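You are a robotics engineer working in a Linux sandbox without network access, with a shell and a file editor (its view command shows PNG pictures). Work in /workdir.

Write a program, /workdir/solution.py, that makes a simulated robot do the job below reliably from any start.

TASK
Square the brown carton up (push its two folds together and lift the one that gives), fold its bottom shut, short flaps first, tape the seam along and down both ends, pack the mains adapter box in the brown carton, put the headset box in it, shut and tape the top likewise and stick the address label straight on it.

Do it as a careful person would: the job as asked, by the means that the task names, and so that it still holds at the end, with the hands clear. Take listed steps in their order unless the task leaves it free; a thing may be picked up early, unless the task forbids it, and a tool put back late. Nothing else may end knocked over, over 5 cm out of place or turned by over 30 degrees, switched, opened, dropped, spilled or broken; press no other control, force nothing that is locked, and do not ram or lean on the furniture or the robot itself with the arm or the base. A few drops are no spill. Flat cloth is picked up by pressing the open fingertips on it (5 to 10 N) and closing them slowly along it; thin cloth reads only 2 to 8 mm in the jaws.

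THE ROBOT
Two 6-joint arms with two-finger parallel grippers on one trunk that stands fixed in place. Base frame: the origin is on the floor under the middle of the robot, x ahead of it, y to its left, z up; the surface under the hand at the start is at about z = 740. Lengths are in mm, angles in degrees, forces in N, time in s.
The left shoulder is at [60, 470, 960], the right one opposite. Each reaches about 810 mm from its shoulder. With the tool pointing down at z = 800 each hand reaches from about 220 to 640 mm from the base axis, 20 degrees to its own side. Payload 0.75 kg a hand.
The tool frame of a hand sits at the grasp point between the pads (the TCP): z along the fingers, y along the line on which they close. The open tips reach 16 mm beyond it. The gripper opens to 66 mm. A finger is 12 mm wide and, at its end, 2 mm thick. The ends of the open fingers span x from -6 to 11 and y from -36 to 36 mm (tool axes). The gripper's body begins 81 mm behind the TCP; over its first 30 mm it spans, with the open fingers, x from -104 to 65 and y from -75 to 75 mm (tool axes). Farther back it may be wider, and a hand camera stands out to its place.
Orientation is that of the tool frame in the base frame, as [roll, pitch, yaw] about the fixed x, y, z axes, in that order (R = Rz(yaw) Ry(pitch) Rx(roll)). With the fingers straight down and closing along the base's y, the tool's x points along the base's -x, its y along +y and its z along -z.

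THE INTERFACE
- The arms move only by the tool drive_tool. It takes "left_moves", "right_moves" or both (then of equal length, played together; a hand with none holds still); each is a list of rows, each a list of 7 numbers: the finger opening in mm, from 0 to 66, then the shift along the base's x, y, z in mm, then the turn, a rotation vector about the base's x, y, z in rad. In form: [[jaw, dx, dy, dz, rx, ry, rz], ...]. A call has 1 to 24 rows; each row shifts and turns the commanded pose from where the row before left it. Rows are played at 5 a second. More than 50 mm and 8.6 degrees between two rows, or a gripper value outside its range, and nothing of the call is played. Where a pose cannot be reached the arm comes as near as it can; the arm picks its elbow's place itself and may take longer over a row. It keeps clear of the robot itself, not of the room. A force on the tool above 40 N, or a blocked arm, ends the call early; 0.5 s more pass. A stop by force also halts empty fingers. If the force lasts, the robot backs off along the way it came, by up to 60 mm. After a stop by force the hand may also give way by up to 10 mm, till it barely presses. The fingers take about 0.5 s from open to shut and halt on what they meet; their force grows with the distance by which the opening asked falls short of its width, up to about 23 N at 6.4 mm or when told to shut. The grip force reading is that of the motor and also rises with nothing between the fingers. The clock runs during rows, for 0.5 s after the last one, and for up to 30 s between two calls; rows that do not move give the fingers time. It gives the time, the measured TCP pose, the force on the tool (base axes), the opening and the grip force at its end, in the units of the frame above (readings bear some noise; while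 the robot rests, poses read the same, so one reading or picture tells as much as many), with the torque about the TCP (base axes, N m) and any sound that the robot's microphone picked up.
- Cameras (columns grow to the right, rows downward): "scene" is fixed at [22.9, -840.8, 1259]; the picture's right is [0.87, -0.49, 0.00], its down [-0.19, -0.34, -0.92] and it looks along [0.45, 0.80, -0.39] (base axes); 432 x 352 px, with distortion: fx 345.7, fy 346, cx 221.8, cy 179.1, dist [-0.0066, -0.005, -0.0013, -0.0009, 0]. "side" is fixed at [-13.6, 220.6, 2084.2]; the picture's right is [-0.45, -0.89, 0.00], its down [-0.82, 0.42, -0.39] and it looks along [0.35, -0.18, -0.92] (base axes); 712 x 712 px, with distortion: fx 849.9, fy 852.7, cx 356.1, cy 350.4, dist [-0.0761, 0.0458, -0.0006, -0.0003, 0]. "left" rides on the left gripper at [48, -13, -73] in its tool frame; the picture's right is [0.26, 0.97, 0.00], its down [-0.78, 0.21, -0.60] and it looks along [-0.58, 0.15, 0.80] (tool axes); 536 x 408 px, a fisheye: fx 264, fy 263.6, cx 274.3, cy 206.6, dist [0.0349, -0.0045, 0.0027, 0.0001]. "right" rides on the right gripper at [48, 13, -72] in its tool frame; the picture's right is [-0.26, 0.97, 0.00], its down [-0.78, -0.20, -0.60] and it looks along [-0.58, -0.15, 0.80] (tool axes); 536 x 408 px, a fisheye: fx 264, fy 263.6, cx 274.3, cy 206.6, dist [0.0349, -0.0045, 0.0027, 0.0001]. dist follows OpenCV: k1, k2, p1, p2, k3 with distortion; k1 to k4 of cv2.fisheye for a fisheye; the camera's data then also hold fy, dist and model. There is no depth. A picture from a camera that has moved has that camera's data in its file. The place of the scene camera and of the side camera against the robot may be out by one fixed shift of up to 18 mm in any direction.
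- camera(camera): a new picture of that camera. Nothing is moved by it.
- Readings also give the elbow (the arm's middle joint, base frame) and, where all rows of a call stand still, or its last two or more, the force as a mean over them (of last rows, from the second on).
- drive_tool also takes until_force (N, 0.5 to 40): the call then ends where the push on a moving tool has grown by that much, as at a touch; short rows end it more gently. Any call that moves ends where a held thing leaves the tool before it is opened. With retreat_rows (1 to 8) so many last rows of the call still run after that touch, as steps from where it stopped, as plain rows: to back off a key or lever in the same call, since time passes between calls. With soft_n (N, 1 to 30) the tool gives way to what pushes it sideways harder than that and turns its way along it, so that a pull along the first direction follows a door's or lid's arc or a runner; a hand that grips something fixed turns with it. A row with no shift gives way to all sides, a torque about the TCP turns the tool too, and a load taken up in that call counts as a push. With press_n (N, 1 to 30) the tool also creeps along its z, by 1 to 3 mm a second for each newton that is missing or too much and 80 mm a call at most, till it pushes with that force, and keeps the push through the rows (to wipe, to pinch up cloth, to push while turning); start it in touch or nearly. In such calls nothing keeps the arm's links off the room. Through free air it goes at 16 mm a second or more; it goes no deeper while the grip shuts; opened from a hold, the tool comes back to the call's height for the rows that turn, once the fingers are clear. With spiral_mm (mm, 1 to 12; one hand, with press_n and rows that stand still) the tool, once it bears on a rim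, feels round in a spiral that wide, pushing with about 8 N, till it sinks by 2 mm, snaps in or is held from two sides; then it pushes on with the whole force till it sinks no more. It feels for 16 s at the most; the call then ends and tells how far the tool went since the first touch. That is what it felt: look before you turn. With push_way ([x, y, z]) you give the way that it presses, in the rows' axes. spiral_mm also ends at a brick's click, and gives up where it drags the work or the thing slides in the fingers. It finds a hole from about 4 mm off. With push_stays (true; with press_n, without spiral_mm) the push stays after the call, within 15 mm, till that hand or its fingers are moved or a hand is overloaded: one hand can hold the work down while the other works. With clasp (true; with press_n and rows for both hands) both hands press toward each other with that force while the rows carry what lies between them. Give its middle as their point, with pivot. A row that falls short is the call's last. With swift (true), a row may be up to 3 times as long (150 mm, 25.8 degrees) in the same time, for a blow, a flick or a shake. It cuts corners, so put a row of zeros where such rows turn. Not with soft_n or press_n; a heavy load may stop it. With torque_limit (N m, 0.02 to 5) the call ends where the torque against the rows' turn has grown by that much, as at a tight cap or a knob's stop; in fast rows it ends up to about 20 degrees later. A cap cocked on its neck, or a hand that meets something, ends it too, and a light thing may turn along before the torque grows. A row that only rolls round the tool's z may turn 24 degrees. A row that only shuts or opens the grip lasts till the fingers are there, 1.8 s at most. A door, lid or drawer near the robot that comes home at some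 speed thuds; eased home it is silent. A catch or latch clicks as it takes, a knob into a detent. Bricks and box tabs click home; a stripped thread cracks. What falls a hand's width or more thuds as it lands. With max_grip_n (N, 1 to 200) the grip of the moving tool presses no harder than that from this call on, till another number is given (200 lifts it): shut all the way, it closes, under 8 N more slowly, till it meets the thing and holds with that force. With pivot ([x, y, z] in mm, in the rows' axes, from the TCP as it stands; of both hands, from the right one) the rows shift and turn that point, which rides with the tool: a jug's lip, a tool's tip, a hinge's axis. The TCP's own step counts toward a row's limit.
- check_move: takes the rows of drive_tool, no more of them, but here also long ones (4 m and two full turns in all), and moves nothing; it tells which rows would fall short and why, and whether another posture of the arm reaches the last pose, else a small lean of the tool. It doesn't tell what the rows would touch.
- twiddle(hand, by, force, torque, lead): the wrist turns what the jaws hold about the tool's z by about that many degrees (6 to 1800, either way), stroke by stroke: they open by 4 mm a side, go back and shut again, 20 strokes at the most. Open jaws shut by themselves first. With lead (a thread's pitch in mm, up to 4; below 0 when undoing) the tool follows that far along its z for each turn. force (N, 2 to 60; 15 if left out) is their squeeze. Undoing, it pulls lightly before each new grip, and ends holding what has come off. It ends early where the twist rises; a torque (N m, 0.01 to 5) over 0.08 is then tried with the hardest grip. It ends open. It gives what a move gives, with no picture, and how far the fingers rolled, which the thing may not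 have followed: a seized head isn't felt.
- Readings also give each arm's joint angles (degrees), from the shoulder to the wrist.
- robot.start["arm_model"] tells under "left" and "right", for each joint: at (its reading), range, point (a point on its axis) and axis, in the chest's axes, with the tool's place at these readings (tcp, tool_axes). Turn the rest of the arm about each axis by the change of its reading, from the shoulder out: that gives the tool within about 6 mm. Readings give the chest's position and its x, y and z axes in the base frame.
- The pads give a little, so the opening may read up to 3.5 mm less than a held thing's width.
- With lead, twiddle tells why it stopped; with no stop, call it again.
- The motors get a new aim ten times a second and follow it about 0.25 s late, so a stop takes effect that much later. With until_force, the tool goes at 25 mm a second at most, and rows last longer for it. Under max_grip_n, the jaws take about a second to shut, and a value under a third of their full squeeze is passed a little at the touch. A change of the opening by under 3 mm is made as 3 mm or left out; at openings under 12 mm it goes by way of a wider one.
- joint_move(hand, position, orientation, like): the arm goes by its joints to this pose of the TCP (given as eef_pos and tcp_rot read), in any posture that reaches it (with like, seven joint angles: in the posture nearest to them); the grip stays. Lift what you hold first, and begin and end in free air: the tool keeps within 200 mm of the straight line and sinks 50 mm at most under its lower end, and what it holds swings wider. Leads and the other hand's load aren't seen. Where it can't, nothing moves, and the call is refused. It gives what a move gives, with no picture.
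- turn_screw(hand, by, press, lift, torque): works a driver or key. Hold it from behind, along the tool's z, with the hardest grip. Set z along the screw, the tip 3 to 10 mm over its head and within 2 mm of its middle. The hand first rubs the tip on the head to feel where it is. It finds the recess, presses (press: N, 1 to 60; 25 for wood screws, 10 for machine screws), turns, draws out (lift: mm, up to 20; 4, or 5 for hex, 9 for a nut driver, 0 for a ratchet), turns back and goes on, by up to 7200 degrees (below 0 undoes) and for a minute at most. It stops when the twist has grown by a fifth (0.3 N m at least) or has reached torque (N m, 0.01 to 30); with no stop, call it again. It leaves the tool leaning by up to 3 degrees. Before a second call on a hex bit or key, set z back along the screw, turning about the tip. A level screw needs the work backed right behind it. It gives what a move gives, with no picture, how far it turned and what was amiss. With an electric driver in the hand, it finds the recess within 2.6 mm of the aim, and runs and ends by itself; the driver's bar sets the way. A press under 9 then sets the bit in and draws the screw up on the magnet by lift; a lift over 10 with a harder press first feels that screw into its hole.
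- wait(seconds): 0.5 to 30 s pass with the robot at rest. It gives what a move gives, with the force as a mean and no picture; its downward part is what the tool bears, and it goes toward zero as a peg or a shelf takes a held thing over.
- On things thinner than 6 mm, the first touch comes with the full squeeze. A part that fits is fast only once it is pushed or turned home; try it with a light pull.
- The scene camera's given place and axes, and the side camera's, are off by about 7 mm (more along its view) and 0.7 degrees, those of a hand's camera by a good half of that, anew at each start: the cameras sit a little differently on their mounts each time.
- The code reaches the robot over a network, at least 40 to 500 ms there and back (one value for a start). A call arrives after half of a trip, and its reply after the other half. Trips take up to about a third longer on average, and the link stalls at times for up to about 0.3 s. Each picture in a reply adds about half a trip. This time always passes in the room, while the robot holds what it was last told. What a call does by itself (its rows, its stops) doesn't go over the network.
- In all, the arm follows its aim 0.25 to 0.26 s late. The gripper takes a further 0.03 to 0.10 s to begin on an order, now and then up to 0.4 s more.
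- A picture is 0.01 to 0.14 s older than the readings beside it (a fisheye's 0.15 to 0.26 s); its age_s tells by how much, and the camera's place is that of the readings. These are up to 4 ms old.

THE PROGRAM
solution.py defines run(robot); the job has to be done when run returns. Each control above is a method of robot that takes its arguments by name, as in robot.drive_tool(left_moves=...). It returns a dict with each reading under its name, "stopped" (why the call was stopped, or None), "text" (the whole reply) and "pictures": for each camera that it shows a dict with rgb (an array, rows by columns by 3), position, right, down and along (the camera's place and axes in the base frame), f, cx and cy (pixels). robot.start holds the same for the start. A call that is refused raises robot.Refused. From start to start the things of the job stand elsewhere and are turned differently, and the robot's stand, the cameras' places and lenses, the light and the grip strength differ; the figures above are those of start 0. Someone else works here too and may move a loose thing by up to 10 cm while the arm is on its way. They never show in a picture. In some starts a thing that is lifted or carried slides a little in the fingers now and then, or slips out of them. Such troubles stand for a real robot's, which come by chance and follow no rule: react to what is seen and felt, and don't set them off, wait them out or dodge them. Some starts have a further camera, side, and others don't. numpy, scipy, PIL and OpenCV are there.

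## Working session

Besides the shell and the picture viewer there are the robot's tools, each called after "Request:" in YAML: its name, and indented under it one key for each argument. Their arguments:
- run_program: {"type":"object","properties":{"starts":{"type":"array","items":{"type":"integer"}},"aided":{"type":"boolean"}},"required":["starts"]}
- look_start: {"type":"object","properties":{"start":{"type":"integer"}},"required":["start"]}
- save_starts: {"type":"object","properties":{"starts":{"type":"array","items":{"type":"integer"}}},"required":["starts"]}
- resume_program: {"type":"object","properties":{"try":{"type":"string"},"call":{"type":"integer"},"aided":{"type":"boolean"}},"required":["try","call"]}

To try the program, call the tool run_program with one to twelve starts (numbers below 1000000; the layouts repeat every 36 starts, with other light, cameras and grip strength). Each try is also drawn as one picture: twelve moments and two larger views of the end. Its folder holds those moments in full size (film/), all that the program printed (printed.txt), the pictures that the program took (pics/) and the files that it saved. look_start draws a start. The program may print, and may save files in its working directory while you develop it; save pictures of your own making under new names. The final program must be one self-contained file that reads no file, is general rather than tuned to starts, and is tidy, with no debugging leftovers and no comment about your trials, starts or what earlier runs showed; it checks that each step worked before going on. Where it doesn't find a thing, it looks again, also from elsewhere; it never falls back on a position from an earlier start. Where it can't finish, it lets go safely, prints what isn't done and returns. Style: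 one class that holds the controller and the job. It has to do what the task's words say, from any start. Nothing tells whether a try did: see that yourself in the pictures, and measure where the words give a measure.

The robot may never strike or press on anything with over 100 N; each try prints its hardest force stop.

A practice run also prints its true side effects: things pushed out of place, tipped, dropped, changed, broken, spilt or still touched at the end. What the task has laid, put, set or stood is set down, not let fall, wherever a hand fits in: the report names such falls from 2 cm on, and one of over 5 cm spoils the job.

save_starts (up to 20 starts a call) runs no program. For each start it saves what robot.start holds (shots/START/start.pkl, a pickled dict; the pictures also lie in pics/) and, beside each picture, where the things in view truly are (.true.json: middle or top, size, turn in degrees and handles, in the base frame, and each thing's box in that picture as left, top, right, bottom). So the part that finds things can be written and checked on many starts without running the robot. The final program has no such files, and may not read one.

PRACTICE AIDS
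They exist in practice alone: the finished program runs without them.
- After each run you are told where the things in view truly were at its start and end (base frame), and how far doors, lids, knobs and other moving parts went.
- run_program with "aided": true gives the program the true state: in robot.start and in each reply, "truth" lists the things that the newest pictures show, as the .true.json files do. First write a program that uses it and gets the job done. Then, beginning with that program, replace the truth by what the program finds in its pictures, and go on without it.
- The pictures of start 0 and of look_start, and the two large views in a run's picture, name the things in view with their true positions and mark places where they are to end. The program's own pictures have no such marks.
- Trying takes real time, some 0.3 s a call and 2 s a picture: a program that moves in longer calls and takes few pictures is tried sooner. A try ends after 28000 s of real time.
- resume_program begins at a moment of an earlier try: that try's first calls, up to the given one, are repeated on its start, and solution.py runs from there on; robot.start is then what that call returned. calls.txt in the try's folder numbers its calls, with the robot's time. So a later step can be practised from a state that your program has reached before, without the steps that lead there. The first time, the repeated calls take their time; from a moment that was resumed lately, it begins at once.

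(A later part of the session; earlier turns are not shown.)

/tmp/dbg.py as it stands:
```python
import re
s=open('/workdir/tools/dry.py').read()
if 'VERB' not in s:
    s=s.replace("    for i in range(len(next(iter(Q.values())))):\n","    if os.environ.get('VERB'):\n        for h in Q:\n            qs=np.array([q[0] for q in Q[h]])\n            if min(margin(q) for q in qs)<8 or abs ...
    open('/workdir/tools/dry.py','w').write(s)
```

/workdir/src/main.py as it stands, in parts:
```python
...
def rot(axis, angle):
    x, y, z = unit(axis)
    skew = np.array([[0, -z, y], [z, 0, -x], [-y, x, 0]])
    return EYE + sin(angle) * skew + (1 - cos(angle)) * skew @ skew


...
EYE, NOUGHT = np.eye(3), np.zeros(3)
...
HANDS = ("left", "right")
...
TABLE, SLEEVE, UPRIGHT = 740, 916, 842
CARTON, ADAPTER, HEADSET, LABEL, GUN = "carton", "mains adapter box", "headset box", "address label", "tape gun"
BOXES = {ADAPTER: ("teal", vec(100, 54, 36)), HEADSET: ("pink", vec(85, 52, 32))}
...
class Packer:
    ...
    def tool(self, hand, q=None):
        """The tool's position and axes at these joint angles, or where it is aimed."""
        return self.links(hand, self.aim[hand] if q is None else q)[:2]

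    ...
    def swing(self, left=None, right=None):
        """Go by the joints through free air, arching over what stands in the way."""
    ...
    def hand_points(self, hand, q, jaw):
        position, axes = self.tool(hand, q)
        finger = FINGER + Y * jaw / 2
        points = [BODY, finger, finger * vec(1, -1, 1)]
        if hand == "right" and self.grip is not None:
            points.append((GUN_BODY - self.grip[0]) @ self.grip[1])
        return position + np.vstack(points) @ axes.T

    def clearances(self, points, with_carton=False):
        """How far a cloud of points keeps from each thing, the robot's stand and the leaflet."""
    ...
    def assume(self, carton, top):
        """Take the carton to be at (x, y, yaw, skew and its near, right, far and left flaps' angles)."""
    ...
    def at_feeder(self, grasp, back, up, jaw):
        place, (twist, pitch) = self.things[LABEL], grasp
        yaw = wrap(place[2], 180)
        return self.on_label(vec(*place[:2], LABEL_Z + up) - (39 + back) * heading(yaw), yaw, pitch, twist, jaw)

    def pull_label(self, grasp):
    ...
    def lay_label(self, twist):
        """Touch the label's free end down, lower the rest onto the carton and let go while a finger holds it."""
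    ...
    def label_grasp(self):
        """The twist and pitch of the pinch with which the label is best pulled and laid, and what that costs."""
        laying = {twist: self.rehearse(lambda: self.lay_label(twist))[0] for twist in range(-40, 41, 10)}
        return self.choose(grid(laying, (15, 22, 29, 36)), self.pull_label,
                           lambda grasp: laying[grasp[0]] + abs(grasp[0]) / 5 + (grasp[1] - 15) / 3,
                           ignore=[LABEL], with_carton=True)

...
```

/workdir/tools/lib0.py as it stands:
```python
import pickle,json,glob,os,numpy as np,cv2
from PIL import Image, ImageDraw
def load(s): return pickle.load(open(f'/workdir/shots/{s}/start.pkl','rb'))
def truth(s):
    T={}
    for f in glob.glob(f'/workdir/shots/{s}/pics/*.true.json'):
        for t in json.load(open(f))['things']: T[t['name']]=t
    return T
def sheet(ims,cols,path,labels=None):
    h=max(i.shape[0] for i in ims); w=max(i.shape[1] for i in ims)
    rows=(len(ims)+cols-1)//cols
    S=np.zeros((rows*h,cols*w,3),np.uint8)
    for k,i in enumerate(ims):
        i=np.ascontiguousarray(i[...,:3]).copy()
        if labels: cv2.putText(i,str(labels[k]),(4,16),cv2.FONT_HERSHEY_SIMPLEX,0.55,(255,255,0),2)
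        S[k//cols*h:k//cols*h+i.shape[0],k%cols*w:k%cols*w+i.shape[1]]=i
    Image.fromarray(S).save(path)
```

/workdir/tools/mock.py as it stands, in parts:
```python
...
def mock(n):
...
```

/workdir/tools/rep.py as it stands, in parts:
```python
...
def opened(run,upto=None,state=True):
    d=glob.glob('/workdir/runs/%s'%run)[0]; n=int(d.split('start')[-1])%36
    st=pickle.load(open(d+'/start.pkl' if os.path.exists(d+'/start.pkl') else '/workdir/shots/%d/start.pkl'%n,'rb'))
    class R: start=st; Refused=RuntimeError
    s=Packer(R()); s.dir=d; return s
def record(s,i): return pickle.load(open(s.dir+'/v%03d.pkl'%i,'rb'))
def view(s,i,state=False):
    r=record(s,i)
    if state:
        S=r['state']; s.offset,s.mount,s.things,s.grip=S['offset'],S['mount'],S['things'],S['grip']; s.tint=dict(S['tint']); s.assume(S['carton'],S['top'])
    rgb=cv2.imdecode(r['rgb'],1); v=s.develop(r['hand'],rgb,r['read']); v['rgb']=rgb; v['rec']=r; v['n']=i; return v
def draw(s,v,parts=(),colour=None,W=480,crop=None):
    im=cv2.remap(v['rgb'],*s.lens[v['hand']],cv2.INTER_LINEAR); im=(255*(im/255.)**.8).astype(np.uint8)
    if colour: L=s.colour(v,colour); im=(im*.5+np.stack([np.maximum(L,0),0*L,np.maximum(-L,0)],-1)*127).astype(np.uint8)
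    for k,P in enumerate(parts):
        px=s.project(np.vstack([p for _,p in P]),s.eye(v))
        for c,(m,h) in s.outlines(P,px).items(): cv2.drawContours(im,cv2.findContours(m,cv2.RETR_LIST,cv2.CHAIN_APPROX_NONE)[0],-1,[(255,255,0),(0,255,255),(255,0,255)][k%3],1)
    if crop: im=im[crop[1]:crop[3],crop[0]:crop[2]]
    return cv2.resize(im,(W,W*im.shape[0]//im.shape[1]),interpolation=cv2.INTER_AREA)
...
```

```bash
cd /workdir; cat > /tmp/t2.py <<'E'
import sys; sys.path.insert(0,'/workdir/tools')
from mock import *
class N(M):
    def play(s,paths,**k):
        for h,p in paths.items():
            qs=np.array([x[0] for x in p])
            if h=='left' and s.verbose:
                worst=1e9; wl=1e9
                for q in qs:
                    worst=min(worst,s.clearances(s.hand_points(h,q,0),True)[CARTON])
                    pos,ax=s.tool(h,q); tw=s.tw
                    L=pos+ (np.array([(x,y,z) for x in(-38,38) for y in (-25,25) for z in(110,)])@rot(Y,-tw).T)@ax.T
                    wl=min(wl,s.clearances(L,True)[CARTON])
                s.log.append((len(qs),qs[-1].round().astype(int).tolist(),round(worst),round(wl)))
            s.aim[h]=qs[-1]
    def lag(s,h): return NOUGHT
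for n in map(int,sys.argv[1:]):
    s=mock(n); s.__class__=N; s.verbose=False
    if n==7: print(s.things[LABEL])
    for b in BOXES: s.things.pop(b,None)
    s.assume(np.r_[max(375,s.edge+135),-90,-43,90,90,90,90,90],UPRIGHT)
    try:
        s.swing(*map(s.rest_pose,HANDS)); g,c,_=s.label_grasp(); s.tw=g[0]; s.verbose=True; s.log=[]
        s.swing(s.at_feeder(g,60,65,66)); s.pull_label(g); k=len(s.log); s.lay_label(g[0])
        print(n,g,round(c),'pull',s.log[k-1],'min',min(l[2] for l in s.log[:k]),'swing',s.log[k])
    except RuntimeError as e: print(n,e)
E
python3 /tmp/t2.py $(seq 0 35)
```

```text
0 [10. 15.] 2 pull (10, [56, 33, 101, -100, 58, -134], 35, 222) min 34 swing (15, [70, 28, 106, -153, 38, -107], 40, 63)
1 [ 0. 15.] 0 pull (10, [63, 16, 134, -106, 64, -120], 102, 190) min 100 swing (15, [74, 31, 101, -131, 42, -125], 53, 44)
2 [10. 15.] 2 pull (10, [57, 21, 126, -141, 47, -108], 39, 96) min 24 swing (15, [70, 28, 106, -153, 38, -107], 52, 38)
3 [ 0. 15.] 0 pull (10, [23, 25, 116, 156, 39, -75], 161, 193) min 156 swing (54, [67, 34, 96, -137, 36, -122], 51, -26)
4 [ 0. 22.] 2 pull (10, [55, 45, 72, -70, 80, -155], 46, 274) min 34 swing (15, [74, 31, 101, -131, 42, -125], 51, 63)
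5 [ 0. 15.] 0 pull (10, [59, 27, 113, -93, 68, -132], 65, 238) min 60 swing (15, [74, 31, 101, -131, 42, -125], 44, 55)
6 [ 0. 15.] 0 pull (10, [58, 13, 140, -131, 56, -111], 106, 138) min 89 swing (15, [74, 31, 101, -131, 42, -125], 53, 41)
[555. 114. -31.]
7 [-10.  15.] 2 pull (10, [45, 21, 125, -145, 45, -112], 90, 154) min 84 swing (15, [77, 34, 96, -115, 49, -137], 45, 52)
8 [ 0. 36.] 7 pull (10, [70, -5, 143, -69, 59, -141], 188, 217) min 180 swing (15, [74, 31, 101, -131, 42, -125], 53, 60)
9 [30. 15.] 6 pull (10, [49, 27, 115, -137, 46, -108], 40, 181) min 38 swing (47, [54, 30, 104, 149, 39, -63], 45, 22)
10 [10. 36.] 61 pull (10, [68, 54, 45, -56, 78, -170], -18, 65) min -37 swing (15, [69, 29, 106, -154, 37, -107], 52, 63)
11 [-10.  15.] 2 pull (10, [37, 26, 114, -156, 38, -108], 104, 172) min 102 swing (15, [73, 35, 94, -118, 46, -136], 41, 56)
12 [ 0. 15.] 0 pull (10, [61, 26, 116, -109, 56, -128], 27, 150) min 25 swing (15, [73, 31, 100, -131, 42, -125], 47, 45)
13 [ 0. 15.] 0 pull (10, [42, 13, 141, -154, 50, -102], 140, 186) min 132 swing (15, [73, 31, 100, -131, 41, -125], 52, 50)
14 [40. 36.] 26 pull (10, [49, 24, 108, 144, 17, -36], 13, 26) min 9 swing (15, [55, 28, 110, 140, 47, -57], 39, 4)
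15 [40. 29.] 13 pull (10, [56, 28, 105, -107, 41, -119], 27, 181) min 14 swing (45, [55, 28, 110, 140, 47, -57], 40, 19)
16 [ 0. 15.] 0 pull (10, [61, 32, 103, -88, 70, -137], 39, 219) min 32 swing (15, [74, 31, 101, -131, 42, -125], 37, 60)
17 [ 0. 15.] 0 pull (10, [58, 12, 143, -114, 63, -114], 152, 227) min 150 swing (15, [74, 31, 101, -131, 42, -125], 53, 44)
18 [ 0. 15.] 0 pull (10, [34, 22, 122, -147, 43, -109], 157, 268) min 157 swing (15, [69, 33, 97, -136, 38, -123], 46, 50)
19 [ 0. 15.] 0 pull (10, [22, 22, 122, 155, 41, -75], 187, 221) min 169 swing (54, [74, 31, 101, -131, 42, -125], 52, -28)
20 [30. 15.] 6 pull (10, [57, 26, 118, -123, 53, -113], 37, 197) min 34 swing (47, [60, 27, 111, 159, 41, -71], 45, 62)
21 [ 0. 15.] 0 pull (10, [51, 5, 156, -143, 59, -102], 188, 179) min 168 swing (15, [74, 31, 101, -131, 42, -125], 53, 46)
22 [40. 36.] 15 pull (10, [50, 28, 100, -130, 16, -107], 23, 117) min 15 swing (47, [54, 28, 109, 138, 47, -56], 40, -20)
23 [30. 36.] 24 pull (10, [54, 27, 99, -103, 18, -136], 8, 91) min 3 swing (47, [60, 27, 111, 159, 41, -71], 28, -47)
24 [ 0. 15.] 0 pull (10, [63, 16, 134, -106, 64, -120], 102, 190) min 100 swing (15, [74, 31, 101, -131, 42, -125], 53, 44)
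25 [30. 36.] 15 pull (10, [54, 24, 104, -99, 25, -134], 19, 122) min 16 swing (46, [60, 27, 111, 159, 41, -71], 30, -23)
26 [ 0. 15.] 0 pull (10, [51, 34, 100, -99, 58, -138], 58, 228) min 52 swing (15, [68, 33, 96, -137, 37, -122], 38, 58)
27 [ 0. 15.] 0 pull (10, [62, 20, 127, -89, 73, -124], 114, 254) min 113 swing (15, [74, 31, 101, -131, 42, -125], 53, 50)
28 [ 0. 15.] 0 pull (10, [39, 29, 110, -149, 36, -111], 89, 185) min 89 swing (15, [68, 33, 97, -137, 37, -122], 39, 47)
29 [ 0. 15.] 0 pull (10, [56, 35, 98, -98, 59, -139], 28, 208) min 26 swing (15, [74, 31, 101, -131, 42, -125], 35, 55)
30 [ 0. 15.] 0 pull (10, [63, 16, 134, -106, 64, -120], 102, 190) min 100 swing (15, [74, 31, 101, -131, 42, -125], 53, 44)
31 [ 0. 15.] 7 pull (10, [39, 36, 96, -105, 52, -139], 119, 310) min 117 swing (15, [63, 36, 92, -141, 33, -120], 41, 61)
32 [ 0. 15.] 0 pull (10, [59, 24, 120, -93, 69, -128], 88, 252) min 85 swing (15, [74, 31, 101, -131, 42, -125], 49, 53)
33 [30. 15.] 6 pull (10, [52, 35, 100, -134, 40, -114], 20, 163) min 14 swing (48, [60, 27, 111, 159, 41, -71], 45, -6)
34 [ 0. 15.] 0 pull (10, [45, 33, 101, -131, 38, -124], 51, 164) min 48 swing (15, [67, 34, 95, -138, 36, -122], 34, 44)
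35 [-10.  15.] 2 pull (10, [75, 22, 124, -78, 80, -128], 95, 169) min 87 swing (15, [78, 33, 97, -114, 50, -137], 55, 38)
```

```bash
cd /workdir; sed -n 1104,1232p src/main.py; sed -n 1570,1592p src/main.py
```

```text
        self.move(right=self.shifted("right", 60 * self.along - 60 * self.across + 20 * Z))

    def astride_seam(self, a, z, force=0, b=0):
        return self.pose(self.at(a, b, z), frame(lean(self.along, 45), -self.along), 56, -force * Z)

    # ---------------------------------------------------------------- tape

    @staticmethod
    def gun_grip(pitch, u=-40, depth=0):
        """The TCP in the gun's frame, and the tool's axes in it."""
        return vec(u, -16.5, -depth), frame(vec(sin(pitch), 0, -cos(pitch)), X)

    def at_gun(self, twist, jaw, up=0, tip=0, tilt=0):
        """The right hand on the handle of the gun, which is tipped up about its nose."""
        place = self.things[GUN]
        point, axes = self.gun_grip(8, -38, -3)
        gun, nose = rot(Z, place[2]), placed(NOSE, place, GUN_Z)
        point = nose + rot(gun[:, 1], tip) @ gun @ (point - NOSE) + up * Z
        return self.pose(point, rot(gun[:, 1], -tilt) @ rot(Z, twist) @ gun @ axes, jaw, part=NOUGHT)

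    def gun_twist(self):
        def motion(twist):
            self.swing(right=self.at_gun(twist, 50, 130))
            self.move(right=[self.at_gun(twist, 0, *stage) for stage in ((0, 0, 0), (0, 39, 11), (130, 39, 11))])

        return self.choose(range(-16, 17, 4), motion, lambda twist: abs(twist) / 6, ignore=[GUN])[0]

    def take_gun(self):
        """Grip the handle lightly and tip the gun up till its tail lies against the hand, then grip hard."""
        self.close_in(GUN, "right", lambda: self.at_gun(self.gun_twist(), 66, 130))
        if self.gun_home is None or not self.gun_astray and norm((self.gun_home - self.things[GUN])[:2]) > 30:
            self.gun_home = self.things[GUN]
        twist, self.gun_astray = self.gun_twist(), True
        self.swing(right=self.at_gun(twist, 50, 130))
        self.move(right=self.at_gun(twist, 50, 40))
        self.move(right=self.at_gun(twist, 50), step=10)
        self.move(right=[self.at_gun(twist, 0)] * 7, max_grip_n=18)
        self.expect(12 < self.gap("right") < 30, "the gun's handle is not between the fingers")
        self.move(right=[self.at_gun(twist, 0, 0, 0.78 * arc, arc ** 2 / 227) for arc in range(5, 51, 5)], step=8)
        self.move(right=[self.at_gun(twist, 0, 0, 39, 11)] * 4, max_grip_n=200)
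        self.grip, self.held["right"] = self.gun_grip(54), GUN
        self.move(right=self.shifted("right", 30 * Z), step=8)
        self.move(right=self.shifted("right", 100 * Z))

    def measure_grip(self):
        """See how the gun really lies in the fingers."""
        def grip(values):
            point, axes = self.gun_grip(*values[:3])
            return point, rot(X, values[3]) @ rot(Z, values[4]) @ axes

        def shape(values):
            point, axes = grip(values)
            return [("blue", (part - point) @ axes) for part in GUN_PARTS]

        values, agree, share = self.fit(self.snap("right"), shape, vec(53, -47, 2, 0, 0), vec(6, 10, 5, 1, 0.7),
                                        (50, 36, 24, 14, 8, 5, 4), lambda view, _: self.mount["right"], 0.2)
        self.expect(agree > 15 and share > 0.35, "the gun does not lie in the hand as it should")
        self.grip = grip(values)

    def put_gun_back(self):
        self.things[GUN] = self.gun_home + (self.grip[0][0] + 34) * heading(self.gun_home[2])
        twist, slid = self.gun_twist(), np.clip(self.grip[0][2] - 3, 0, 15)
        self.swing(right=self.at_gun(twist, 0, 110, 50))
        self.move(right=self.at_gun(twist, 0, 10 + slid, 50), step=15)
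        self.move(right=[self.at_gun(twist, 0, slid, tip) for tip in range(45, -1, -5)], step=8)
        self.grip = self.held["right"] = None
        self.move(right=[self.at_gun(twist, jaw, slid) for jaw in (0, 50, 50, 50)])
        self.move(right=self.at_gun(twist, 66, 130))
        self.look_for(GUN, "right")
        off = self.things[GUN] - self.gun_home
        self.gun_astray = norm(off[:2]) > 38 or abs(wrap(off[2])) > 22

    def roller(self, a, z, pitch, forward=0, down=0):
        """The gun's roller at a point of the seam, pressing along it and down, the gun pitched over it.
        On the end walls it leans a little across the seam, so that the pressure keeps its tail against the hand."""
        nose = cos(pitch) * self.along - sin(pitch) * Z
        slant, b = (np.interp(pitch, (35, 60, 95, 120), values) for values in ((5, 1, 1, 3), (10, 7, 6, 4)))
        gun = np.array([nose, cross(nose, self.across), -self.across]).T @ rot(Y, slant)
        arm, force = gun @ (ROLLER - self.grip[0]), forward * self.along - down * Z
        axes = rot(self.across, cross(arm, force) @ self.across / 250) @ gun @ self.grip[1]
        return self.pose(self.at(a, b, z), axes, 0, force, axes.T @ arm)

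    def tape_motion(self):
        """Roll up the right end, along the seam and down the left end, feeling for each, and tear the tape off."""
        miss, unstrained = np.zeros(2), self.gap("right")

        def roll(*stages, step):
            route = [self.roller(a + miss[0], z + miss[1], *rest) for a, z, *rest in stages]
            *hold, force = self.goal["left"]
            self.move([(*hold, force[2] * Z - waypoint[4] * (0.5, 0.5, 0)) for waypoint in route], route, step=step)

        def feel(axis, *stages):
            for repeat in range(3):
                roll(*(stages[-1:] * 2 if repeat else stages), step=8)
                lag = self.lag("right") @ (self.along, Z)[axis]
                if abs(lag) < 4 or self.gap("right") > unstrained + 1.5:
                    return
                miss[axis] -= np.clip(lag, -8, 8) * (repeat < 2)
            self.expect(abs(lag) < 10, "the roller does not meet the carton")

        def from_afar(a, b, z, force=0):
            axes = frame(lean(rot(Z, -58) @ self.along, 48), -Z) @ rot(Z, 295)
            return self.pose(self.at(a, b, z), axes, 0, -force * Z)

        low, pitch = (-80, 30) if self.top == SLEEVE else (-74, 33)
        roll((150, -58, 124), step=30)
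        feel(0, (125, -58, 124), (125, -58, 124, -8.5))
        roll((124, -2, 124, -8.5), (124, 12, 120, -3), (124, 32, 108), (94, 32, 94), step=6)
        feel(1, (94, 17, 90), (94, 16, 90, 0, 9))
        roll((min(102, 102 + self.lag("right") @ self.along), 16, 90, 0, 9), step=6)
        feel(1, (50, 15, 85, 0, 9))
        self.move([self.shifted("left", NOUGHT), self.shifted("left", 20 * Z), self.astride_seam(-70, 60, b=30)])
        self.swing(from_afar(-30, 53, 50))
        self.move([from_afar(-30, 53, 6), from_afar(-30, 53, 6, 9)], step=10)
        miss[0] = min(miss[0], 0)
        feel(1, (-30, 15, 76, 0, 9), (-80, 15, 70, 0, 9))
        roll((-106, 15, 68, 0, 9), (-110, 15, 66, 0, 3), (-138, 18, 45), (-138, -8, 30), step=6)
        self.move([from_afar(-30, 53, 6), from_afar(-30, 53, 22), from_afar(12, 12, 22), from_afar(12, 12, 6),
                   from_afar(12, 12, 6, 11)], step=12)
        feel(0, (-125, -8, 30), (-125, -8, 30, 8.5))
        roll((-124, low, pitch, 8.5), step=6)
        roll((-130, low, pitch + 1), (-150, -60, 45), (-170, -20, 60), (-185, 40, 75), step=12)
        self.move([from_afar(12, 12, 6), from_afar(12, 12, 28)])
        self.move(self.shifted("left", vec(65, 180, 55)))
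        roll((-100, 110, 85), step=30)

    # ---------------------------------------------------------------- turning over and packing

    def carry_motion(self, to):
    def is_taped(self):
        seam, *ends = self.inspect_tape()
        return (min(self.carton[4::2]) > 72 and (seam > 0.2).sum() >= 19
                and all((end[:8] > 0.2).sum() >= 7 for end in ends))

    def shut_and_tape(self):
        if self.top not in self.taped or not self.is_taped():
            self.fold_long_flaps()
            self.look_at_carton(["right"], long=8, short=0.1)
            self.expect(min(self.carton[4::2]) > 72, "a long flap is not down")
            self.take_gun()
            self.swing(right=self.roller(200, 20, 85))
            self.measure_grip()
            self.tape_motion()
            self.taped.add(self.top)
            self.put_gun_back()
            self.expect(self.is_taped(), "the tape does not run along the seam and down both ends")
        if self.gun_astray:
            self.take_gun()
            self.put_gun_back()
            self.expect(not self.gun_astray, "the tape gun is not back in its place")

    def turn_over(self):
```

```bash
cd /workdir; sed -n 1,82p src/main.py; sed -n 465,715p src/main.py
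```

```text
"""Erect, pack, tape and label the brown carton with two arms and the cameras on their hands.

Lengths are in mm, angles in degrees and forces in N, in the base frame unless said otherwise.
A place is (x, y, yaw). The carton's own frame has a along its seam (from the left hand's end to
the right hand's), b across it (away from the robot) and z up from the hinges of its upper flaps.
"""
import contextlib
import itertools
import math

import cv2
import numpy as np
from scipy.spatial import KDTree
from scipy.spatial.transform import Rotation


def vec(*values):
    return np.array(values, float)


def sin(angle):
    return math.sin(math.radians(angle))


def cos(angle):
    return math.cos(math.radians(angle))


def cross(a, b):
    return vec(a[1] * b[2] - a[2] * b[1], a[2] * b[0] - a[0] * b[2], a[0] * b[1] - a[1] * b[0])


def norm(v):
    return math.sqrt(v @ v)


def unit(v):
    return v / (norm(v) + 1e-12)


def heading(yaw):
    return vec(cos(yaw), sin(yaw), 0)


def lean(toward, tilt):
    """The direction that leans by tilt from straight down toward a level direction."""
    return toward * sin(tilt) - Z * cos(tilt)


def rot(axis, angle):
    x, y, z = unit(axis)
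    skew = np.array([[0, -z, y], [z, 0, -x], [-y, x, 0]])
    return EYE + sin(angle) * skew + (1 - cos(angle)) * skew @ skew


def rotvec(matrix):
    return Rotation.from_matrix(matrix).as_rotvec()


def frame(z, x):
    """The axes whose z is given and whose x lies as near as it can to the given one."""
    z = unit(z)
    x = unit(x - z * (x @ z))
    return np.array([x, cross(z, x), z]).T


def wrap(angle, period=360):
    return (angle + period / 2) % period - period / 2


def grid(*axes):
    return np.array(list(itertools.product(*axes)), float)


def disc(x, y, radius, *levels):
    return np.array([(x + radius * cos(a), y + radius * sin(a), z) for z in levels for a in range(0, 360, 12)])


def placed(points, place, z):
    return points @ rot(Z, place[2]).T + vec(place[0], place[1], z)


                                                              cv2.CV_16SC2)

    def viewpoint(self, hand, target, yaw, tilt, distance, roll=0):
        """A pose from which the hand's camera sees a target clear of the fingers."""
        camera = target - distance * lean(heading(yaw), tilt)
        outward = (camera - SHOULDER[hand]) * vec(1, 1, 0)
        camera -= unit(outward) * max(0, norm(outward) - math.sqrt(560 ** 2 - (camera[2] - 830) ** 2))
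        axes = frame(target - camera, -heading(yaw)) @ rot(Z, roll) @ rot(Y, 15)
        return self.pose(camera, axes, 66, part=self.mount[hand][0])

    def snap(self, *hands):
        """New views: hue (log red and blue over green) and log brightness, each against the table's."""
        self.settle()
        views = []
        for hand in hands:
            rgb = self.robot.camera(camera=hand)["pictures"][hand]["rgb"]
            views.append(self.develop(hand, rgb, self.joints(hand) - self.offset[hand]))
        return views

    def develop(self, hand, rgb, read):
        flat = cv2.remap(np.ascontiguousarray(rgb), *self.lens[hand], cv2.INTER_LINEAR)
        red, green, blue = cv2.split(np.log(cv2.GaussianBlur(flat.astype(np.float32), (0, 0), 0.8) + 4))
        hue = np.stack([red - green, blue - green, np.maximum(np.maximum(red, green), blue)])
        if hand not in self.tint:
            lit = hue[:, hue[2] > np.percentile(hue[2], 45)]
            tint = np.median(lit[:, abs(lit[0] - np.percentile(lit[0], 14)) < 0.02], 1)
            for _ in range(4):
                tint = np.median(lit[:, np.hypot(lit[0] - tint[0], lit[1] - tint[1]) < 0.08], 1)
            self.tint[hand] = tint.astype(np.float32)[:, None, None]
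        return {"hand": hand, "read": read, "hue": hue - self.tint[hand], "colour": None}

    @staticmethod
    def colour(view, name):
        """A map that is 1 where a view has a colour, -1 where it has not and 0 on the dark robot."""
        def vivid(strength, least):
            nearby = cv2.dilate(np.where(light > -1.5, strength, 0), np.ones((7, 7), np.uint8))
            return strength - np.maximum(least, 0.4 * nearby)

        if view["colour"] != name:
            r, b, light = view["hue"]
            leads = {"table": lambda: (0.1 - r, r + 0.3, 0.13 - b, b + 0.2),
                     "card": lambda: (r - b - 0.31, 0.12 - b, r - 0.12),
                     "blue": lambda: (b - r - 0.3, b - 0.2),
                     "teal": lambda: (vivid(np.minimum(b - 0.8 * r, 8 * b), 0.12), 0.4 - b),
                     "pink": lambda: (vivid(np.minimum(r - 0.19, 1.5 * (b - 0.15)), 0.1),),
                     "dark": lambda: (-0.3 * (light + 0.7),),
                     "white": lambda: (light / 2 + 0.02, (r + b - 0.1) / 1.5, r + 0.1, 0.35 - r, b + 0.03, 0.35 - b)}
            level = np.clip(10 * np.minimum.reduce(leads[name]()), -1, 1)
            if name in ("teal", "pink", "white"):
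                level = cv2.morphologyEx(level, cv2.MORPH_CLOSE, cv2.getStructuringElement(cv2.MORPH_ELLIPSE, (9, 9)))
            if name in ("teal", "pink"):
                level[(level < 0) & (light > 0.2) & (b > 0.08) & (abs(r - 0.1) < 0.22)] = 0
            if name not in ("white", "dark"):
                level[(light < -1.9) | ((light < -0.5) & (abs(r - 0.19) < 0.13) & (abs(b - 0.15) < 0.17))] = 0
            view.update(colour=name, level=level)
        return view["level"]

    def eye(self, view, error=np.zeros(12)):
        """A view's camera position and axes, given further errors of the joints and of the mount."""
        hand = view["hand"]
        position, axes = self.tool(hand, view["read"] + self.offset[hand] + error[:6])
        place, turn = self.remounted(hand, error[6:])
        return position + axes @ place, axes @ turn

    def remounted(self, hand, error):
        """A camera's place and axes on its hand, shifted and turned about the fingertips."""
        place, turn = self.mount[hand]
        twist = rot(error[3:], norm(error[3:]))
        return TIP + twist @ (place - TIP) + error[:3], twist @ turn

    @staticmethod
    def project(points, eye, wobble=np.zeros(6)):
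        seen = (points - eye[0]) @ eye[1] @ rot(wobble[3:], norm(wobble[3:])) + wobble[:3]
        return np.clip(CENTRE + FOCAL * seen[:, :2] / np.maximum(seen[:, 2:], 5), -4000, 4000)

    @staticmethod
    def outlines(parts, pixels):
        """For each colour of a shape: its silhouette, and the corners round each of its parts."""
        result, first = {}, 0
        for colour, part in parts:
            hull = first + cv2.convexHull(pixels[first:first + len(part)].astype(np.float32), returnPoints=False)[:, 0]
            if colour not in result:
                result[colour] = np.zeros(PICTURE[::-1], np.uint8), []
            cv2.fillConvexPoly(result[colour][0], np.round(8 * pixels[hull]).astype(np.int32), 1, shift=3)
            result[colour][1].append(hull)
            first += len(part)
        return result

    def coverage(self, views, parts):
        """Pixels of a shape's silhouette that have its colour, less those that have not."""
        points, total = np.vstack([part for _, part in parts]), 0
        for view in views:
            for colour, (mask, _) in self.outlines(parts, self.project(points, self.eye(view))).items():
                total += cv2.mean(self.colour(view, colour), mask)[0] * cv2.countNonZero(mask)
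        return total

    def edges(self, view, parts, pixels, reach):
        """Samples along a silhouette: two corners, the blend, the normal, and the way to the seen edge."""
        samples = []
        for colour, (mask, hulls) in self.outlines(parts, pixels).items():
            a, b = np.concatenate(hulls), np.concatenate([np.roll(hull, -1) for hull in hulls])
            length = np.hypot(*(pixels[b] - pixels[a]).T)
            count = np.minimum(length / 7 + 0.7, 80).astype(int)
            k = np.repeat(np.arange(len(a)), count)
            t = ((np.arange(len(k)) - (np.cumsum(count) - count)[k] + 0.5) / count[k])[:, None]
            a, b = a[k], b[k]
            point = pixels[a] * (1 - t) + pixels[b] * t
            normal = (pixels[b] - pixels[a])[:, ::-1] * (1, -1) / length[k, None]
            keep = np.flatnonzero((np.abs(point - CENTRE) < CENTRE - 6).all(1))
            for way in (2, 5):
                beyond = np.round(point[keep] + way * normal[keep]).astype(int)
                keep = keep[mask[beyond[:, 1], beyond[:, 0]] == 0]
            if not len(keep):
                continue
            steps = np.arange(-reach - 3, reach + 4)
            line = (point[keep, None] + steps[:, None] * normal[keep, None]).astype(np.float32)
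            level = cv2.remap(self.colour(view, colour), line, None, cv2.INTER_LINEAR)
            inner, outer = level[:, 3:-4], level[:, 4:-3]
            crossing = (inner > 0) & (outer <= 0) & (level[:, :-7] > 0.3) & (level[:, 7:] < -0.3)
            way = np.where(crossing, steps[3:-4] + inner / np.maximum(inner - outer, 1e-6), np.inf)
            way = way[np.arange(len(way)), np.abs(way).argmin(1)]
            known = np.isfinite(way) | (np.abs(level[:, [reach, reach + 6]]) > 0.3).all(1)
            samples.append(np.column_stack([a[keep], b[keep], t[keep], normal[keep], way])[known])
        return np.vstack(samples) if samples else np.zeros((0, 6))

    def fit(self, views, shape, guess, spread, reaches=(24, 14, 8, 5, 4, 4), eye=None, wobble=1):
        """Fit shape(values) to the edges in the views. Gives the values, and how many edge samples
        agree with them and what share that is."""
        size = len(guess)
        spread = np.r_[spread, np.tile(wobble * WOBBLE, len(views))]
        guess, moved = np.r_[guess, np.zeros(6 * len(views))], np.zeros(len(spread))
        for reach in reaches:
            values = guess + moved * spread
            trials = np.vstack([values + 0.01 * np.diag(spread), values])
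            parts = shape(values[:size])
            clouds = [np.vstack([part for _, part in shape(trial[:size])]) for trial in trials[:size]]
            cloud, slopes, ways, looked = np.vstack([part for _, part in parts]), [], [], 0
            for i, view in enumerate(views):
                own = slice(size + 6 * i, size + 6 * i + 6)
                camera = eye(view, values) if eye else self.eye(view)
                pixels = self.project(cloud, camera, values[own])
                samples = self.edges(view, parts, pixels, reach)
                looked += len(samples)
                samples = samples[np.isfinite(samples[:, 5])]
                a, b, t = samples[:, 0].astype(int), samples[:, 1].astype(int), samples[:, 2:3]
                slope = np.zeros((len(samples), len(values)))
                for j in (*range(size), *range(own.start, own.stop)):
                    shift = self.project(clouds[j] if j < size else cloud, eye(view, trials[j]) if eye else camera,
                                         trials[j, own]) - pixels
                    slope[:, j] = 100 * ((shift[a] * (1 - t) + shift[b] * t) * samples[:, 3:5]).sum(1)
                slopes.append(slope)
                ways.append(samples[:, 5])
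            slope, way, step = np.vstack(slopes), np.concatenate(ways), np.zeros(len(values))
            for scale in (reach, reach / 2, reach / 3, reach / 4):
                weighted = slope.T / (1 + ((way - slope @ step) / scale) ** 2) / max(2, reach / 2) ** 2
                step = np.linalg.solve(weighted @ slope + np.eye(len(values)), weighted @ way - moved)
            moved += step
        agree = int((np.abs(way - slope @ step) < 2).sum())
        return (guess + moved * spread)[:size], agree, agree / max(looked, 1)

    def locate(self, views, shape, guesses, spread, tries=3):
        """The best fit that starts from one of the most promising guesses."""
        guesses = sorted(guesses, key=lambda guess: -self.coverage(views, shape(guess)))[:tries]
        fits = [self.fit(views, shape, guess, spread) for guess in guesses]
        return max(fits, key=lambda fit: fit[1] * fit[2] ** 2, default=(None, 0, 0))

    def blobs(self, views, colour, z, least, most):
        """The middles of patches of a colour that, at height z, have an area within bounds."""
        found = []
        for view in views:
            mask = (self.colour(view, colour) > 0).astype(np.uint8)
            count, _, stats, middles = cv2.connectedComponentsWithStats(mask)
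            position, axes = self.eye(view)
            for area, middle in zip(stats[1:count, 4], middles[1:]):
                ray = axes @ np.r_[(middle - CENTRE) / FOCAL, 1]
                if area > 60 and ray[2] < -0.4:
                    depth = (z - position[2]) / ray[2]
                    point = (position + depth * ray)[:2]
                    if (least < area * (depth / FOCAL) ** 2 / -ray[2] < most and 170 < point[0] < 800
                            and -800 < point[1] < 520 and all(norm(point - other) > 25 for other in found)):
                        found.append(point)
        return found

    def carton_shape(self, carton):
        """The carton's walls and flaps; with no top height it lies on a long wall."""
        x, y, yaw, skew = carton[:4]
        long, short = 110 * X, 75 * heading(skew)
        corners, unit_block, parts = (-long - short, long - short, long + short, short - long), grid(*[(0, 1)] * 3), []
        for i, fold in enumerate(carton[4:8]):
            a, b, half = corners[i], corners[(i + 1) % 4], 46.5 if i % 2 else 50.5
            run = unit(b - a)
            out = cross(run, Z)
            wall = np.array([b - a + 2 * run, 3.5 * out, (2 * half + (5 * (i % 2) + 1) * (self.top == UPRIGHT)) * -Z])
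            parts.append(a - run + half * Z + unit_block @ wall)
            for up, angle in ((Z, fold), (-Z, 0))[:1 if self.top == UPRIGHT else 2]:
                face = cos(angle) * out + sin(angle) * up
                flap = np.array([b - a - 7 * run, 3.5 * face, 75 * (cos(angle) * up - sin(angle) * out)])
                parts.append(a + 3.5 * run + 1.75 * (out - face) + half * up + unit_block @ flap)
        if self.top == UPRIGHT:
            parts.append(corners[0] - 51 * Z + unit_block @ np.array([2 * long, 2 * short, 3.5 * Z]))
        if self.top is None:
            axes, middle = rot(Z, yaw) @ rot(X, 90), vec(x, y, TABLE + 3.5 + 75 * sin(skew))
        else:
            axes, middle = rot(Z, yaw), vec(x, y, self.top - 50.5)
        return [("card", middle + part @ axes.T) for part in parts]

    def size(self, name, roll=None):
        """A box's length, width and height, as it lies flat or rolled onto its side."""
        return np.abs(rot(X, self.rolled[name] if roll is None else roll) @ BOXES[name][1])

    def thing_shape(self, name, place, roll, floor):
        if name == GUN:
            return [("blue", placed(part, place, GUN_Z)) for part in GUN_PARTS]
        if name == LABEL:
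            return [("white", placed(grid((-57, 57), (-38, 38), (0,)), place, LABEL_Z + floor - TABLE))]
        return [(BOXES[name][0], placed(grid((-0.5, 0.5), (-0.5, 0.5), (0, 1)) * self.size(name, roll), place, floor))]

    def find(self, name, views, near=None, floor=TABLE):
        """The place of a box, the label or the gun in these views, or None. Notes if it lies on its side."""
        best, found = 0, None
        for roll in sorted(ROLLS[name], key=lambda roll: roll != self.rolled[name]):
            place, agree, share = self.search(name, views, near, roll, floor)
            if agree > 15 and share > (0.6 if roll == self.rolled[name] else 0.8) and agree * share ** 2 > 1.3 * best:
                best, found = agree * share ** 2, (place, roll)
                if share > 0.9:
                    break
        if found is None:
            return None
        place, self.rolled[name] = found
        return place

    def search(self, name, views, near, roll, floor):
        """The best fit of a thing that is rolled so: where it was last, or else on any patch of its colour."""
        def shape(place):
            return self.thing_shape(name, place, roll, floor)

        if near is not None:
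            place, agree, share = self.fit(views, shape, near, vec(20, 20, 12))
            if agree > 15 and share > 0.75:
                return place, agree, share
        if name == GUN:
            guesses = [np.r_[middle - (rot(Z, yaw) @ vec(35, 10, 0))[:2], yaw]
                       for middle in self.blobs(views, "blue", GUN_Z + 24, 1500, 6000) for yaw in range(-180, 180, 10)]
        else:
            colour, z = ("white", LABEL_Z + floor - TABLE) if name == LABEL else (BOXES[name][0], floor + 25)
            guesses = [np.r_[middle, yaw] for middle in self.blobs(views, colour, z, 2000, 12000)
                       for yaw in range(-90, 90, 15)]
        if near is not None:
            guesses = [guess for guess in guesses if norm(guess[:2] - near[:2]) < 180]
        return self.locate(views, shape, guesses, vec(20, 20, 12), 6 if name == LABEL else 3)
```

```bash
cd /workdir; cat tools/rep.py; grep -n "gun\|FAIL" runs/097_start192/log.txt | tail -22 | cut -c1-220; ls runs/097_start192 | tail -45 | tr '\n' ' '; grep -l "left the tool" runs/*/log.txt | wc -l;  grep -H "left the tool" runs/*/log.txt | cut -c1-330
```

```text
"""offline replay helpers"""
import sys; sys.path.insert(0,'/workdir/tools')
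from dbg import *
from lib0 import sheet
def opened(run,upto=None,state=True):
    d=glob.glob('/workdir/runs/%s'%run)[0]; n=int(d.split('start')[-1])%36
    st=pickle.load(open(d+'/start.pkl' if os.path.exists(d+'/start.pkl') else '/workdir/shots/%d/start.pkl'%n,'rb'))
    class R: start=st; Refused=RuntimeError
    s=Packer(R()); s.dir=d; return s
def record(s,i): return pickle.load(open(s.dir+'/v%03d.pkl'%i,'rb'))
def view(s,i,state=False):
    r=record(s,i)
    if state:
        S=r['state']; s.offset,s.mount,s.things,s.grip=S['offset'],S['mount'],S['things'],S['grip']; s.tint=dict(S['tint']); s.assume(S['carton'],S['top'])
    rgb=cv2.imdecode(r['rgb'],1); v=s.develop(r['hand'],rgb,r['read']); v['rgb']=rgb; v['rec']=r; v['n']=i; return v
def draw(s,v,parts=(),colour=None,W=480,crop=None):
    im=cv2.remap(v['rgb'],*s.lens[v['hand']],cv2.INTER_LINEAR); im=(255*(im/255.)**.8).astype(np.uint8)
    if colour: L=s.colour(v,colour); im=(im*.5+np.stack([np.maximum(L,0),0*L,np.maximum(-L,0)],-1)*127).astype(np.uint8)
    for k,P in enumerate(parts):
        px=s.project(np.vstack([p for _,p in P]),s.eye(v))
        for c,(m,h) in s.outlines(P,px).items(): cv2.drawContours(im,cv2.findContours(m,cv2.RETR_LIST,cv2.CHAIN_APPROX_NONE)[0],-1,[(255,255,0),(0,255,255),(255,0,255)][k%3],1)
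    if crop: im=im[crop[1]:crop[3],crop[0]:crop[2]]
    return cv2.resize(im,(W,W*im.shape[0]//im.shape[1]),interpolation=cv2.INTER_AREA)
def true_things(T):
    o={}
    for n,k,d in((ADAPTER,ADAPTER,0),(HEADSET,HEADSET,0),(LABEL,LABEL,90),(GUN,'blue tape gun',0)):
        if k in T: o[n]=vec(*T[k]['centre'][:2],T[k]['yaw']+d)
    return o
def true_flat(T): c=T['carton']; return np.r_[(vec(*c['centre'])+75*heading(c['yaw']))[:2],c['yaw']]
def gauge(s,V,T):
    """rigid map truth -> my frame from flat carton, boxes, label"""
    TT=true_things(T); a=[true_flat(T)[:2]]; b=[s.carton[:2]]; dy=wrap(s.carton[2]-true_flat(T)[2],180)
    R=rot(Z,dy)[:2,:2]; t=b[0]-R@a[0]
    return lambda p:np.r_[R@p[:2]+t,p[2]+dy]
256: 760 FAIL shut and tape the top RuntimeError('the tape gun is not to be seen') [('shut_and_tape', 1561), ('take_gun', 1116), ('close_in', 843), ('look_for', 837)] call 389
272: 814 find tape gun None err None (4, 0.14)
274: 821 find tape gun None err None (4, 0.11)
276: 825 find tape gun None err None (15, 0.25)
278: 829 find tape gun None err None (2, 0.05)
280: 832 find tape gun None err None (0, 0.0)
282: 838 find tape gun None err None (6, 0.12)
283: 838 FAIL shut and tape the top RuntimeError('the tape gun is not to be seen') [('shut_and_tape', 1561), ('take_gun', 1116), ('close_in', 843), ('look_for', 837)] call 440
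299: 892 find tape gun None err None (4, 0.15)
301: 899 find tape gun None err None (5, 0.14)
303: 903 find tape gun None err None (16, 0.28)
305: 906 find tape gun None err None (1, 0.03)
307: 910 find tape gun None err None (0, 0.0)
309: 915 find tape gun None err None (6, 0.11)
310: 915 FAIL shut and tape the top RuntimeError('the tape gun is not to be seen') [('shut_and_tape', 1561), ('take_gun', 1116), ('close_in', 843), ('look_for', 837)] call 491
326: 969 find tape gun None err None (4, 0.09)
328: 976 find tape gun None err None (3, 0.09)
330: 980 find tape gun None err None (13, 0.22)
332: 984 find tape gun None err None (1, 0.03)
334: 988 find tape gun None err None (0, 0.0)
336: 993 find tape gun None err None (6, 0.11)
337: 993 FAIL shut and tape the top RuntimeError('the tape gun is not to be seen') [('shut_and_tape', 1561), ('take_gun', 1116), ('close_in', 843), ('look_for', 837)] call 542
v073.pkl v074.pkl v075.pkl v076.pkl v077.pkl v078.pkl v079.pkl v080.pkl v081.pkl v082.pkl v083.pkl v084.pkl v085.pkl v086.pkl v087.pkl v088.pkl v089.pkl v090.pkl v091.pkl v092.pkl v093.pkl v094.pkl v095.pkl v096.pkl v097.pkl v098.pkl v099.pkl v100.pkl v101.pkl v102.pkl v103.pkl v104.pkl v105.pkl v106.pkl v107.pkl v108.pkl v109.pkl v110.pkl v111.pkl v112.pkl v113.pkl v114.pkl v115.pkl v116.pkl v117.pkl 17
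runs/085_start0/log.txt:  48 FAIL make room RuntimeError('a move was cut short (stopped in row 5 (left hand): the held thing left the tool; the commanded pose is now the measured one)') [('clear_the_way', 1348), ('park', 1337), ('take_box', 1196), ('move', 292), ('play', 257)] call 34
runs/088_start42/log.txt: 782 FAIL shut and tape the top RuntimeError('a move was cut short (stopped in row 7 (right hand): the held thing left the tool; the commanded pose is now the measured one)') [('shut_and_tape', 1446), ('take_gun', 1057), ('move', 297), ('play', 262)] call 378
runs/088_start57/log.txt: 668 FAIL pack the mains adapter box RuntimeError('a move was cut short (stopped in row 5 (left hand): the held thing left the tool; the commanded pose is now the measured one)') [('<lambda>', 1547), ('pack', 1476), ('take_box', 1220), ('move', 297), ('play', 262)] call 311
runs/088_start57/log.txt: 697 FAIL pack the mains adapter box RuntimeError('a move was cut short (stopped in row 6 (left hand): the held thing left the tool; the commanded pose is now the measured one)') [('<lambda>', 1547), ('pack', 1476), ('take_box', 1220), ('move', 297), ('play', 262)] call 331
runs/089_start103/log.txt: 644 FAIL pack the headset box RuntimeError('a move was cut short (stopped in row 4 (left hand): the held thing left the tool; the commanded pose is now the measured one)') [('<lambda>', 1587), ('pack', 1513), ('take_box', 1253), ('move', 299), ('play', 264)] call 390
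runs/089_start130/log.txt: 932 FAIL stick the label on RuntimeError('a move was cut short (stopped in row 3 (left hand): the held thing left the tool; the commanded pose is now the measured one)') [('stick_label', 1531), ('lay_label', 1311), ('move', 299), ('play', 264)] call 593
runs/089_start74/log.txt: 458 FAIL shut and tape the bottom RuntimeError('a move was cut short (stopped in row 4 (right hand): the held thing left the tool; the commanded pose is now the measured one)') [('shut_and_tape', 1483), ('take_gun', 1088), ('move', 299), ('play', 264)] call 267
runs/089_start78/log.txt: 900 FAIL shut and tape the bottom RuntimeError('a move was cut short (stopped in row 4 (right hand): the held thing left the tool; the commanded pose is now the measured one)') [('shut_and_tape', 1487), ('put_gun_back', 1111), ('move', 299), ('play', 264)] call 452
runs/090_start130/log.txt:  58 FAIL make room RuntimeError('a move was cut short (stopped in row 6 (left hand): the held thing left the tool; the commanded pose is now the measured one)') [('clear_the_way', 1447), ('park', 1432), ('take_box', 1274), ('move', 299), ('play', 264)] call 32
runs/090_start74/log.txt:1100 FAIL shut and tape the top RuntimeError('a move was cut short (stopped in row 15 (right hand): the held thing left the tool; the commanded pose is now the measured one)') [('shut_and_tape', 1516), ('take_gun', 1104), ('move', 299), ('play', 264)] call 649
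runs/091_start103/log.txt: 507 FAIL pack the mains adapter box RuntimeError('a move was cut short (stopped in row 13 (left hand): the held thing left the tool; the commanded pose is now the measured one)') [('<lambda>', 1653), ('pack', 1563), ('take_box', 1285), ('move', 300), ('play', 265)] call 295
runs/091_start130/log.txt: 650 FAIL shut and tape the top RuntimeError('a move was cut short (stopped in row 16 (right hand): the held thing left the tool; the commanded pose is now the measured one)') [('shut_and_tape', 1531), ('take_gun', 1113), ('move', 300), ('play', 265)] call 412
runs/094_start78/log.txt:  69 FAIL make room RuntimeError('a move was cut short (stopped in row 10 (left hand): the held thing left the tool; the commanded pose is now the measured one)') [('clear_the_way', 1467), ('park', 1452), ('take_box', 1292), ('move', 301), ('play', 266)] call 32
runs/094_start78/log.txt: 858 FAIL pack the headset box RuntimeError('a move was cut short (stopped in row 5 (left hand): the held thing left the tool; the commanded pose is now the measured one)') [('<lambda>', 1661), ('pack', 1570), ('take_box', 1292), ('move', 301), ('play', 266)] call 415
runs/096_start152/log.txt: 717 FAIL shut and tape the top RuntimeError('a move was cut short (stopped in row 7 (right hand): the held thing left the tool; the commanded pose is now the measured one)') [('shut_and_tape', 1547), ('put_gun_back', 1141), ('move', 302), ('play', 267)] call 403
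runs/096_start155/log.txt: 454 FAIL pack the mains adapter box RuntimeError('a move was cut short (stopped in row 9 (left hand): the held thing left the tool; the commanded pose is now the measured one)') [('<lambda>', 1682), ('pack', 1575), ('take_box', 1296), ('move', 302), ('play', 267)] call 254
runs/096_start169/log.txt: 471 FAIL shut and tape the bottom RuntimeError('a move was cut short (stopped in row 10 (right hand): the held thing left the tool; the commanded pose is now the measured one)') [('shut_and_tape', 1542), ('take_gun', 1116), ('move', 302), ('play', 267)] call 228
runs/097_start192/log.txt: 677 FAIL shut and tape the top RuntimeError('a move was cut short (stopped in row 4 (right hand): the held thing left the tool; the commanded pose is now the measured one)') [('shut_and_tape', 1561), ('take_gun', 1128), ('move', 305), ('play', 269)] call 337
runs/097_start210/log.txt: 470 FAIL pack the mains adapter box RuntimeError('a move was cut short (stopped in row 6 (left hand): the held thing left the tool; the commanded pose is now the measured one)') [('<lambda>', 1711), ('pack', 1595), ('take_box', 1309), ('move', 305), ('play', 269)] call 239
```

```bash
cd /workdir; grep -n "FAIL" runs/096_start169/log.txt runs/091_start130/log.txt runs/096_start152/log.txt | cut -c1-170; cat > /tmp/t3.py <<'E'
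import sys; sys.path.insert(0,'/workdir/tools')
from rep import *
ims=[]
for run,t0 in(('097_start192',677),('096_start169',471),('091_start130',650)):
    s=opened(run); k=0
    for f in sorted(glob.glob(s.dir+'/v*.pkl')):
        i=int(f[-7:-4]); r=record(s,i)
        if r['t']>t0 and 'take_gun' in r['by'] and r['hand']=='right' and k<3:
            v=view(s,i,True); ims.append(draw(s,v,W=520)); k+=1; print(run,i,r['t'],r['T'].get('blue tape gun'))
    while k<3: ims.append(ims[0]*0); k+=1
cv2.imwrite('/tmp/a.png',np.vstack([np.hstack(ims[i:i+3]) for i in(0,3,6)])[...,::-1])
E
python3 /tmp/t3.py | cut -c1-420
```

```text
runs/096_start169/log.txt:14:  60 FAIL make room RuntimeError('a move was cut short (left hand out of reach, approached as far as the arm can)') [('clear_the_way', 1471),
runs/096_start169/log.txt:24:  93 FAIL make room RuntimeError('the mains adapter box is not between the fingers') [('clear_the_way', 1471), ('park', 1456), ('take_box', 1
runs/096_start169/log.txt:34: 126 FAIL make room RuntimeError('the mains adapter box is not between the fingers') [('clear_the_way', 1471), ('park', 1456), ('take_box', 1
runs/096_start169/log.txt:44: 166 FAIL make room RuntimeError('the mains adapter box is not between the fingers') [('clear_the_way', 1471), ('park', 1456), ('take_box', 1
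runs/096_start169/log.txt:142: 471 FAIL shut and tape the bottom RuntimeError('a move was cut short (stopped in row 10 (right hand): the held thing left the tool; the com
runs/091_start130/log.txt:237: 650 FAIL shut and tape the top RuntimeError('a move was cut short (stopped in row 16 (right hand): the held thing left the tool; the comman
runs/091_start130/log.txt:293: 822 FAIL shut and tape the top RuntimeError('the tape does not run along the seam and down both ends') [('shut_and_tape', 1537), ('expect',
runs/096_start152/log.txt:256: 717 FAIL shut and tape the top RuntimeError('a move was cut short (stopped in row 7 (right hand): the held thing left the tool; the command
097_start192 77 736.1 {'name': 'blue tape gun', 'centre': [410.0, -657.0, 789.0], 'size': [307.0, 125.0, 58.0], 'yaw': 16.0, 'tilt': 90, 'foot_top_z': [676.0, 903.0], 'handles': [[320.0, -683.0, 772.0]], 't': 736.1}
097_start192 78 743.0 {'name': 'blue tape gun', 'centre': [410.0, -657.0, 789.0], 'size': [307.0, 125.0, 58.0], 'yaw': 16.0, 'tilt': 90, 'foot_top_z': [676.0, 903.0], 'handles': [[320.0, -683.0, 772.0]], 't': 743.0}
097_start192 79 747.3 {'name': 'blue tape gun', 'centre': [410.0, -657.0, 789.0], 'size': [307.0, 125.0, 58.0], 'yaw': 16.0, 'tilt': 90, 'foot_top_z': [676.0, 903.0], 'handles': [[320.0, -683.0, 772.0]], 't': 747.3}
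091_start130 77 699.4 {'name': 'blue tape gun', 'centre': [539.0, -603.0, 769.0], 'size': [307.0, 125.0, 58.0], 'yaw': 31.0, 'tilt': 0, 'foot_top_z': [740.0, 798.0], 'handles': [[467.0, -665.0, 769.0]], 't': 699.4}
091_start130 78 704.4 {'name': 'blue tape gun', 'centre': [539.0, -603.0, 769.0], 'size': [307.0, 125.0, 58.0], 'yaw': 31.0, 'tilt': 0, 'foot_top_z': [740.0, 798.0], 'handles': [[467.0, -665.0, 769.0]], 't': 704.4}
091_start130 79 709.2 {'name': 'blue tape gun', 'centre': [539.0, -603.0, 769.0], 'size': [307.0, 125.0, 58.0], 'yaw': 31.0, 'tilt': 0, 'foot_top_z': [740.0, 798.0], 'handles': [[467.0, -665.0, 769.0]], 't': 709.2}
```

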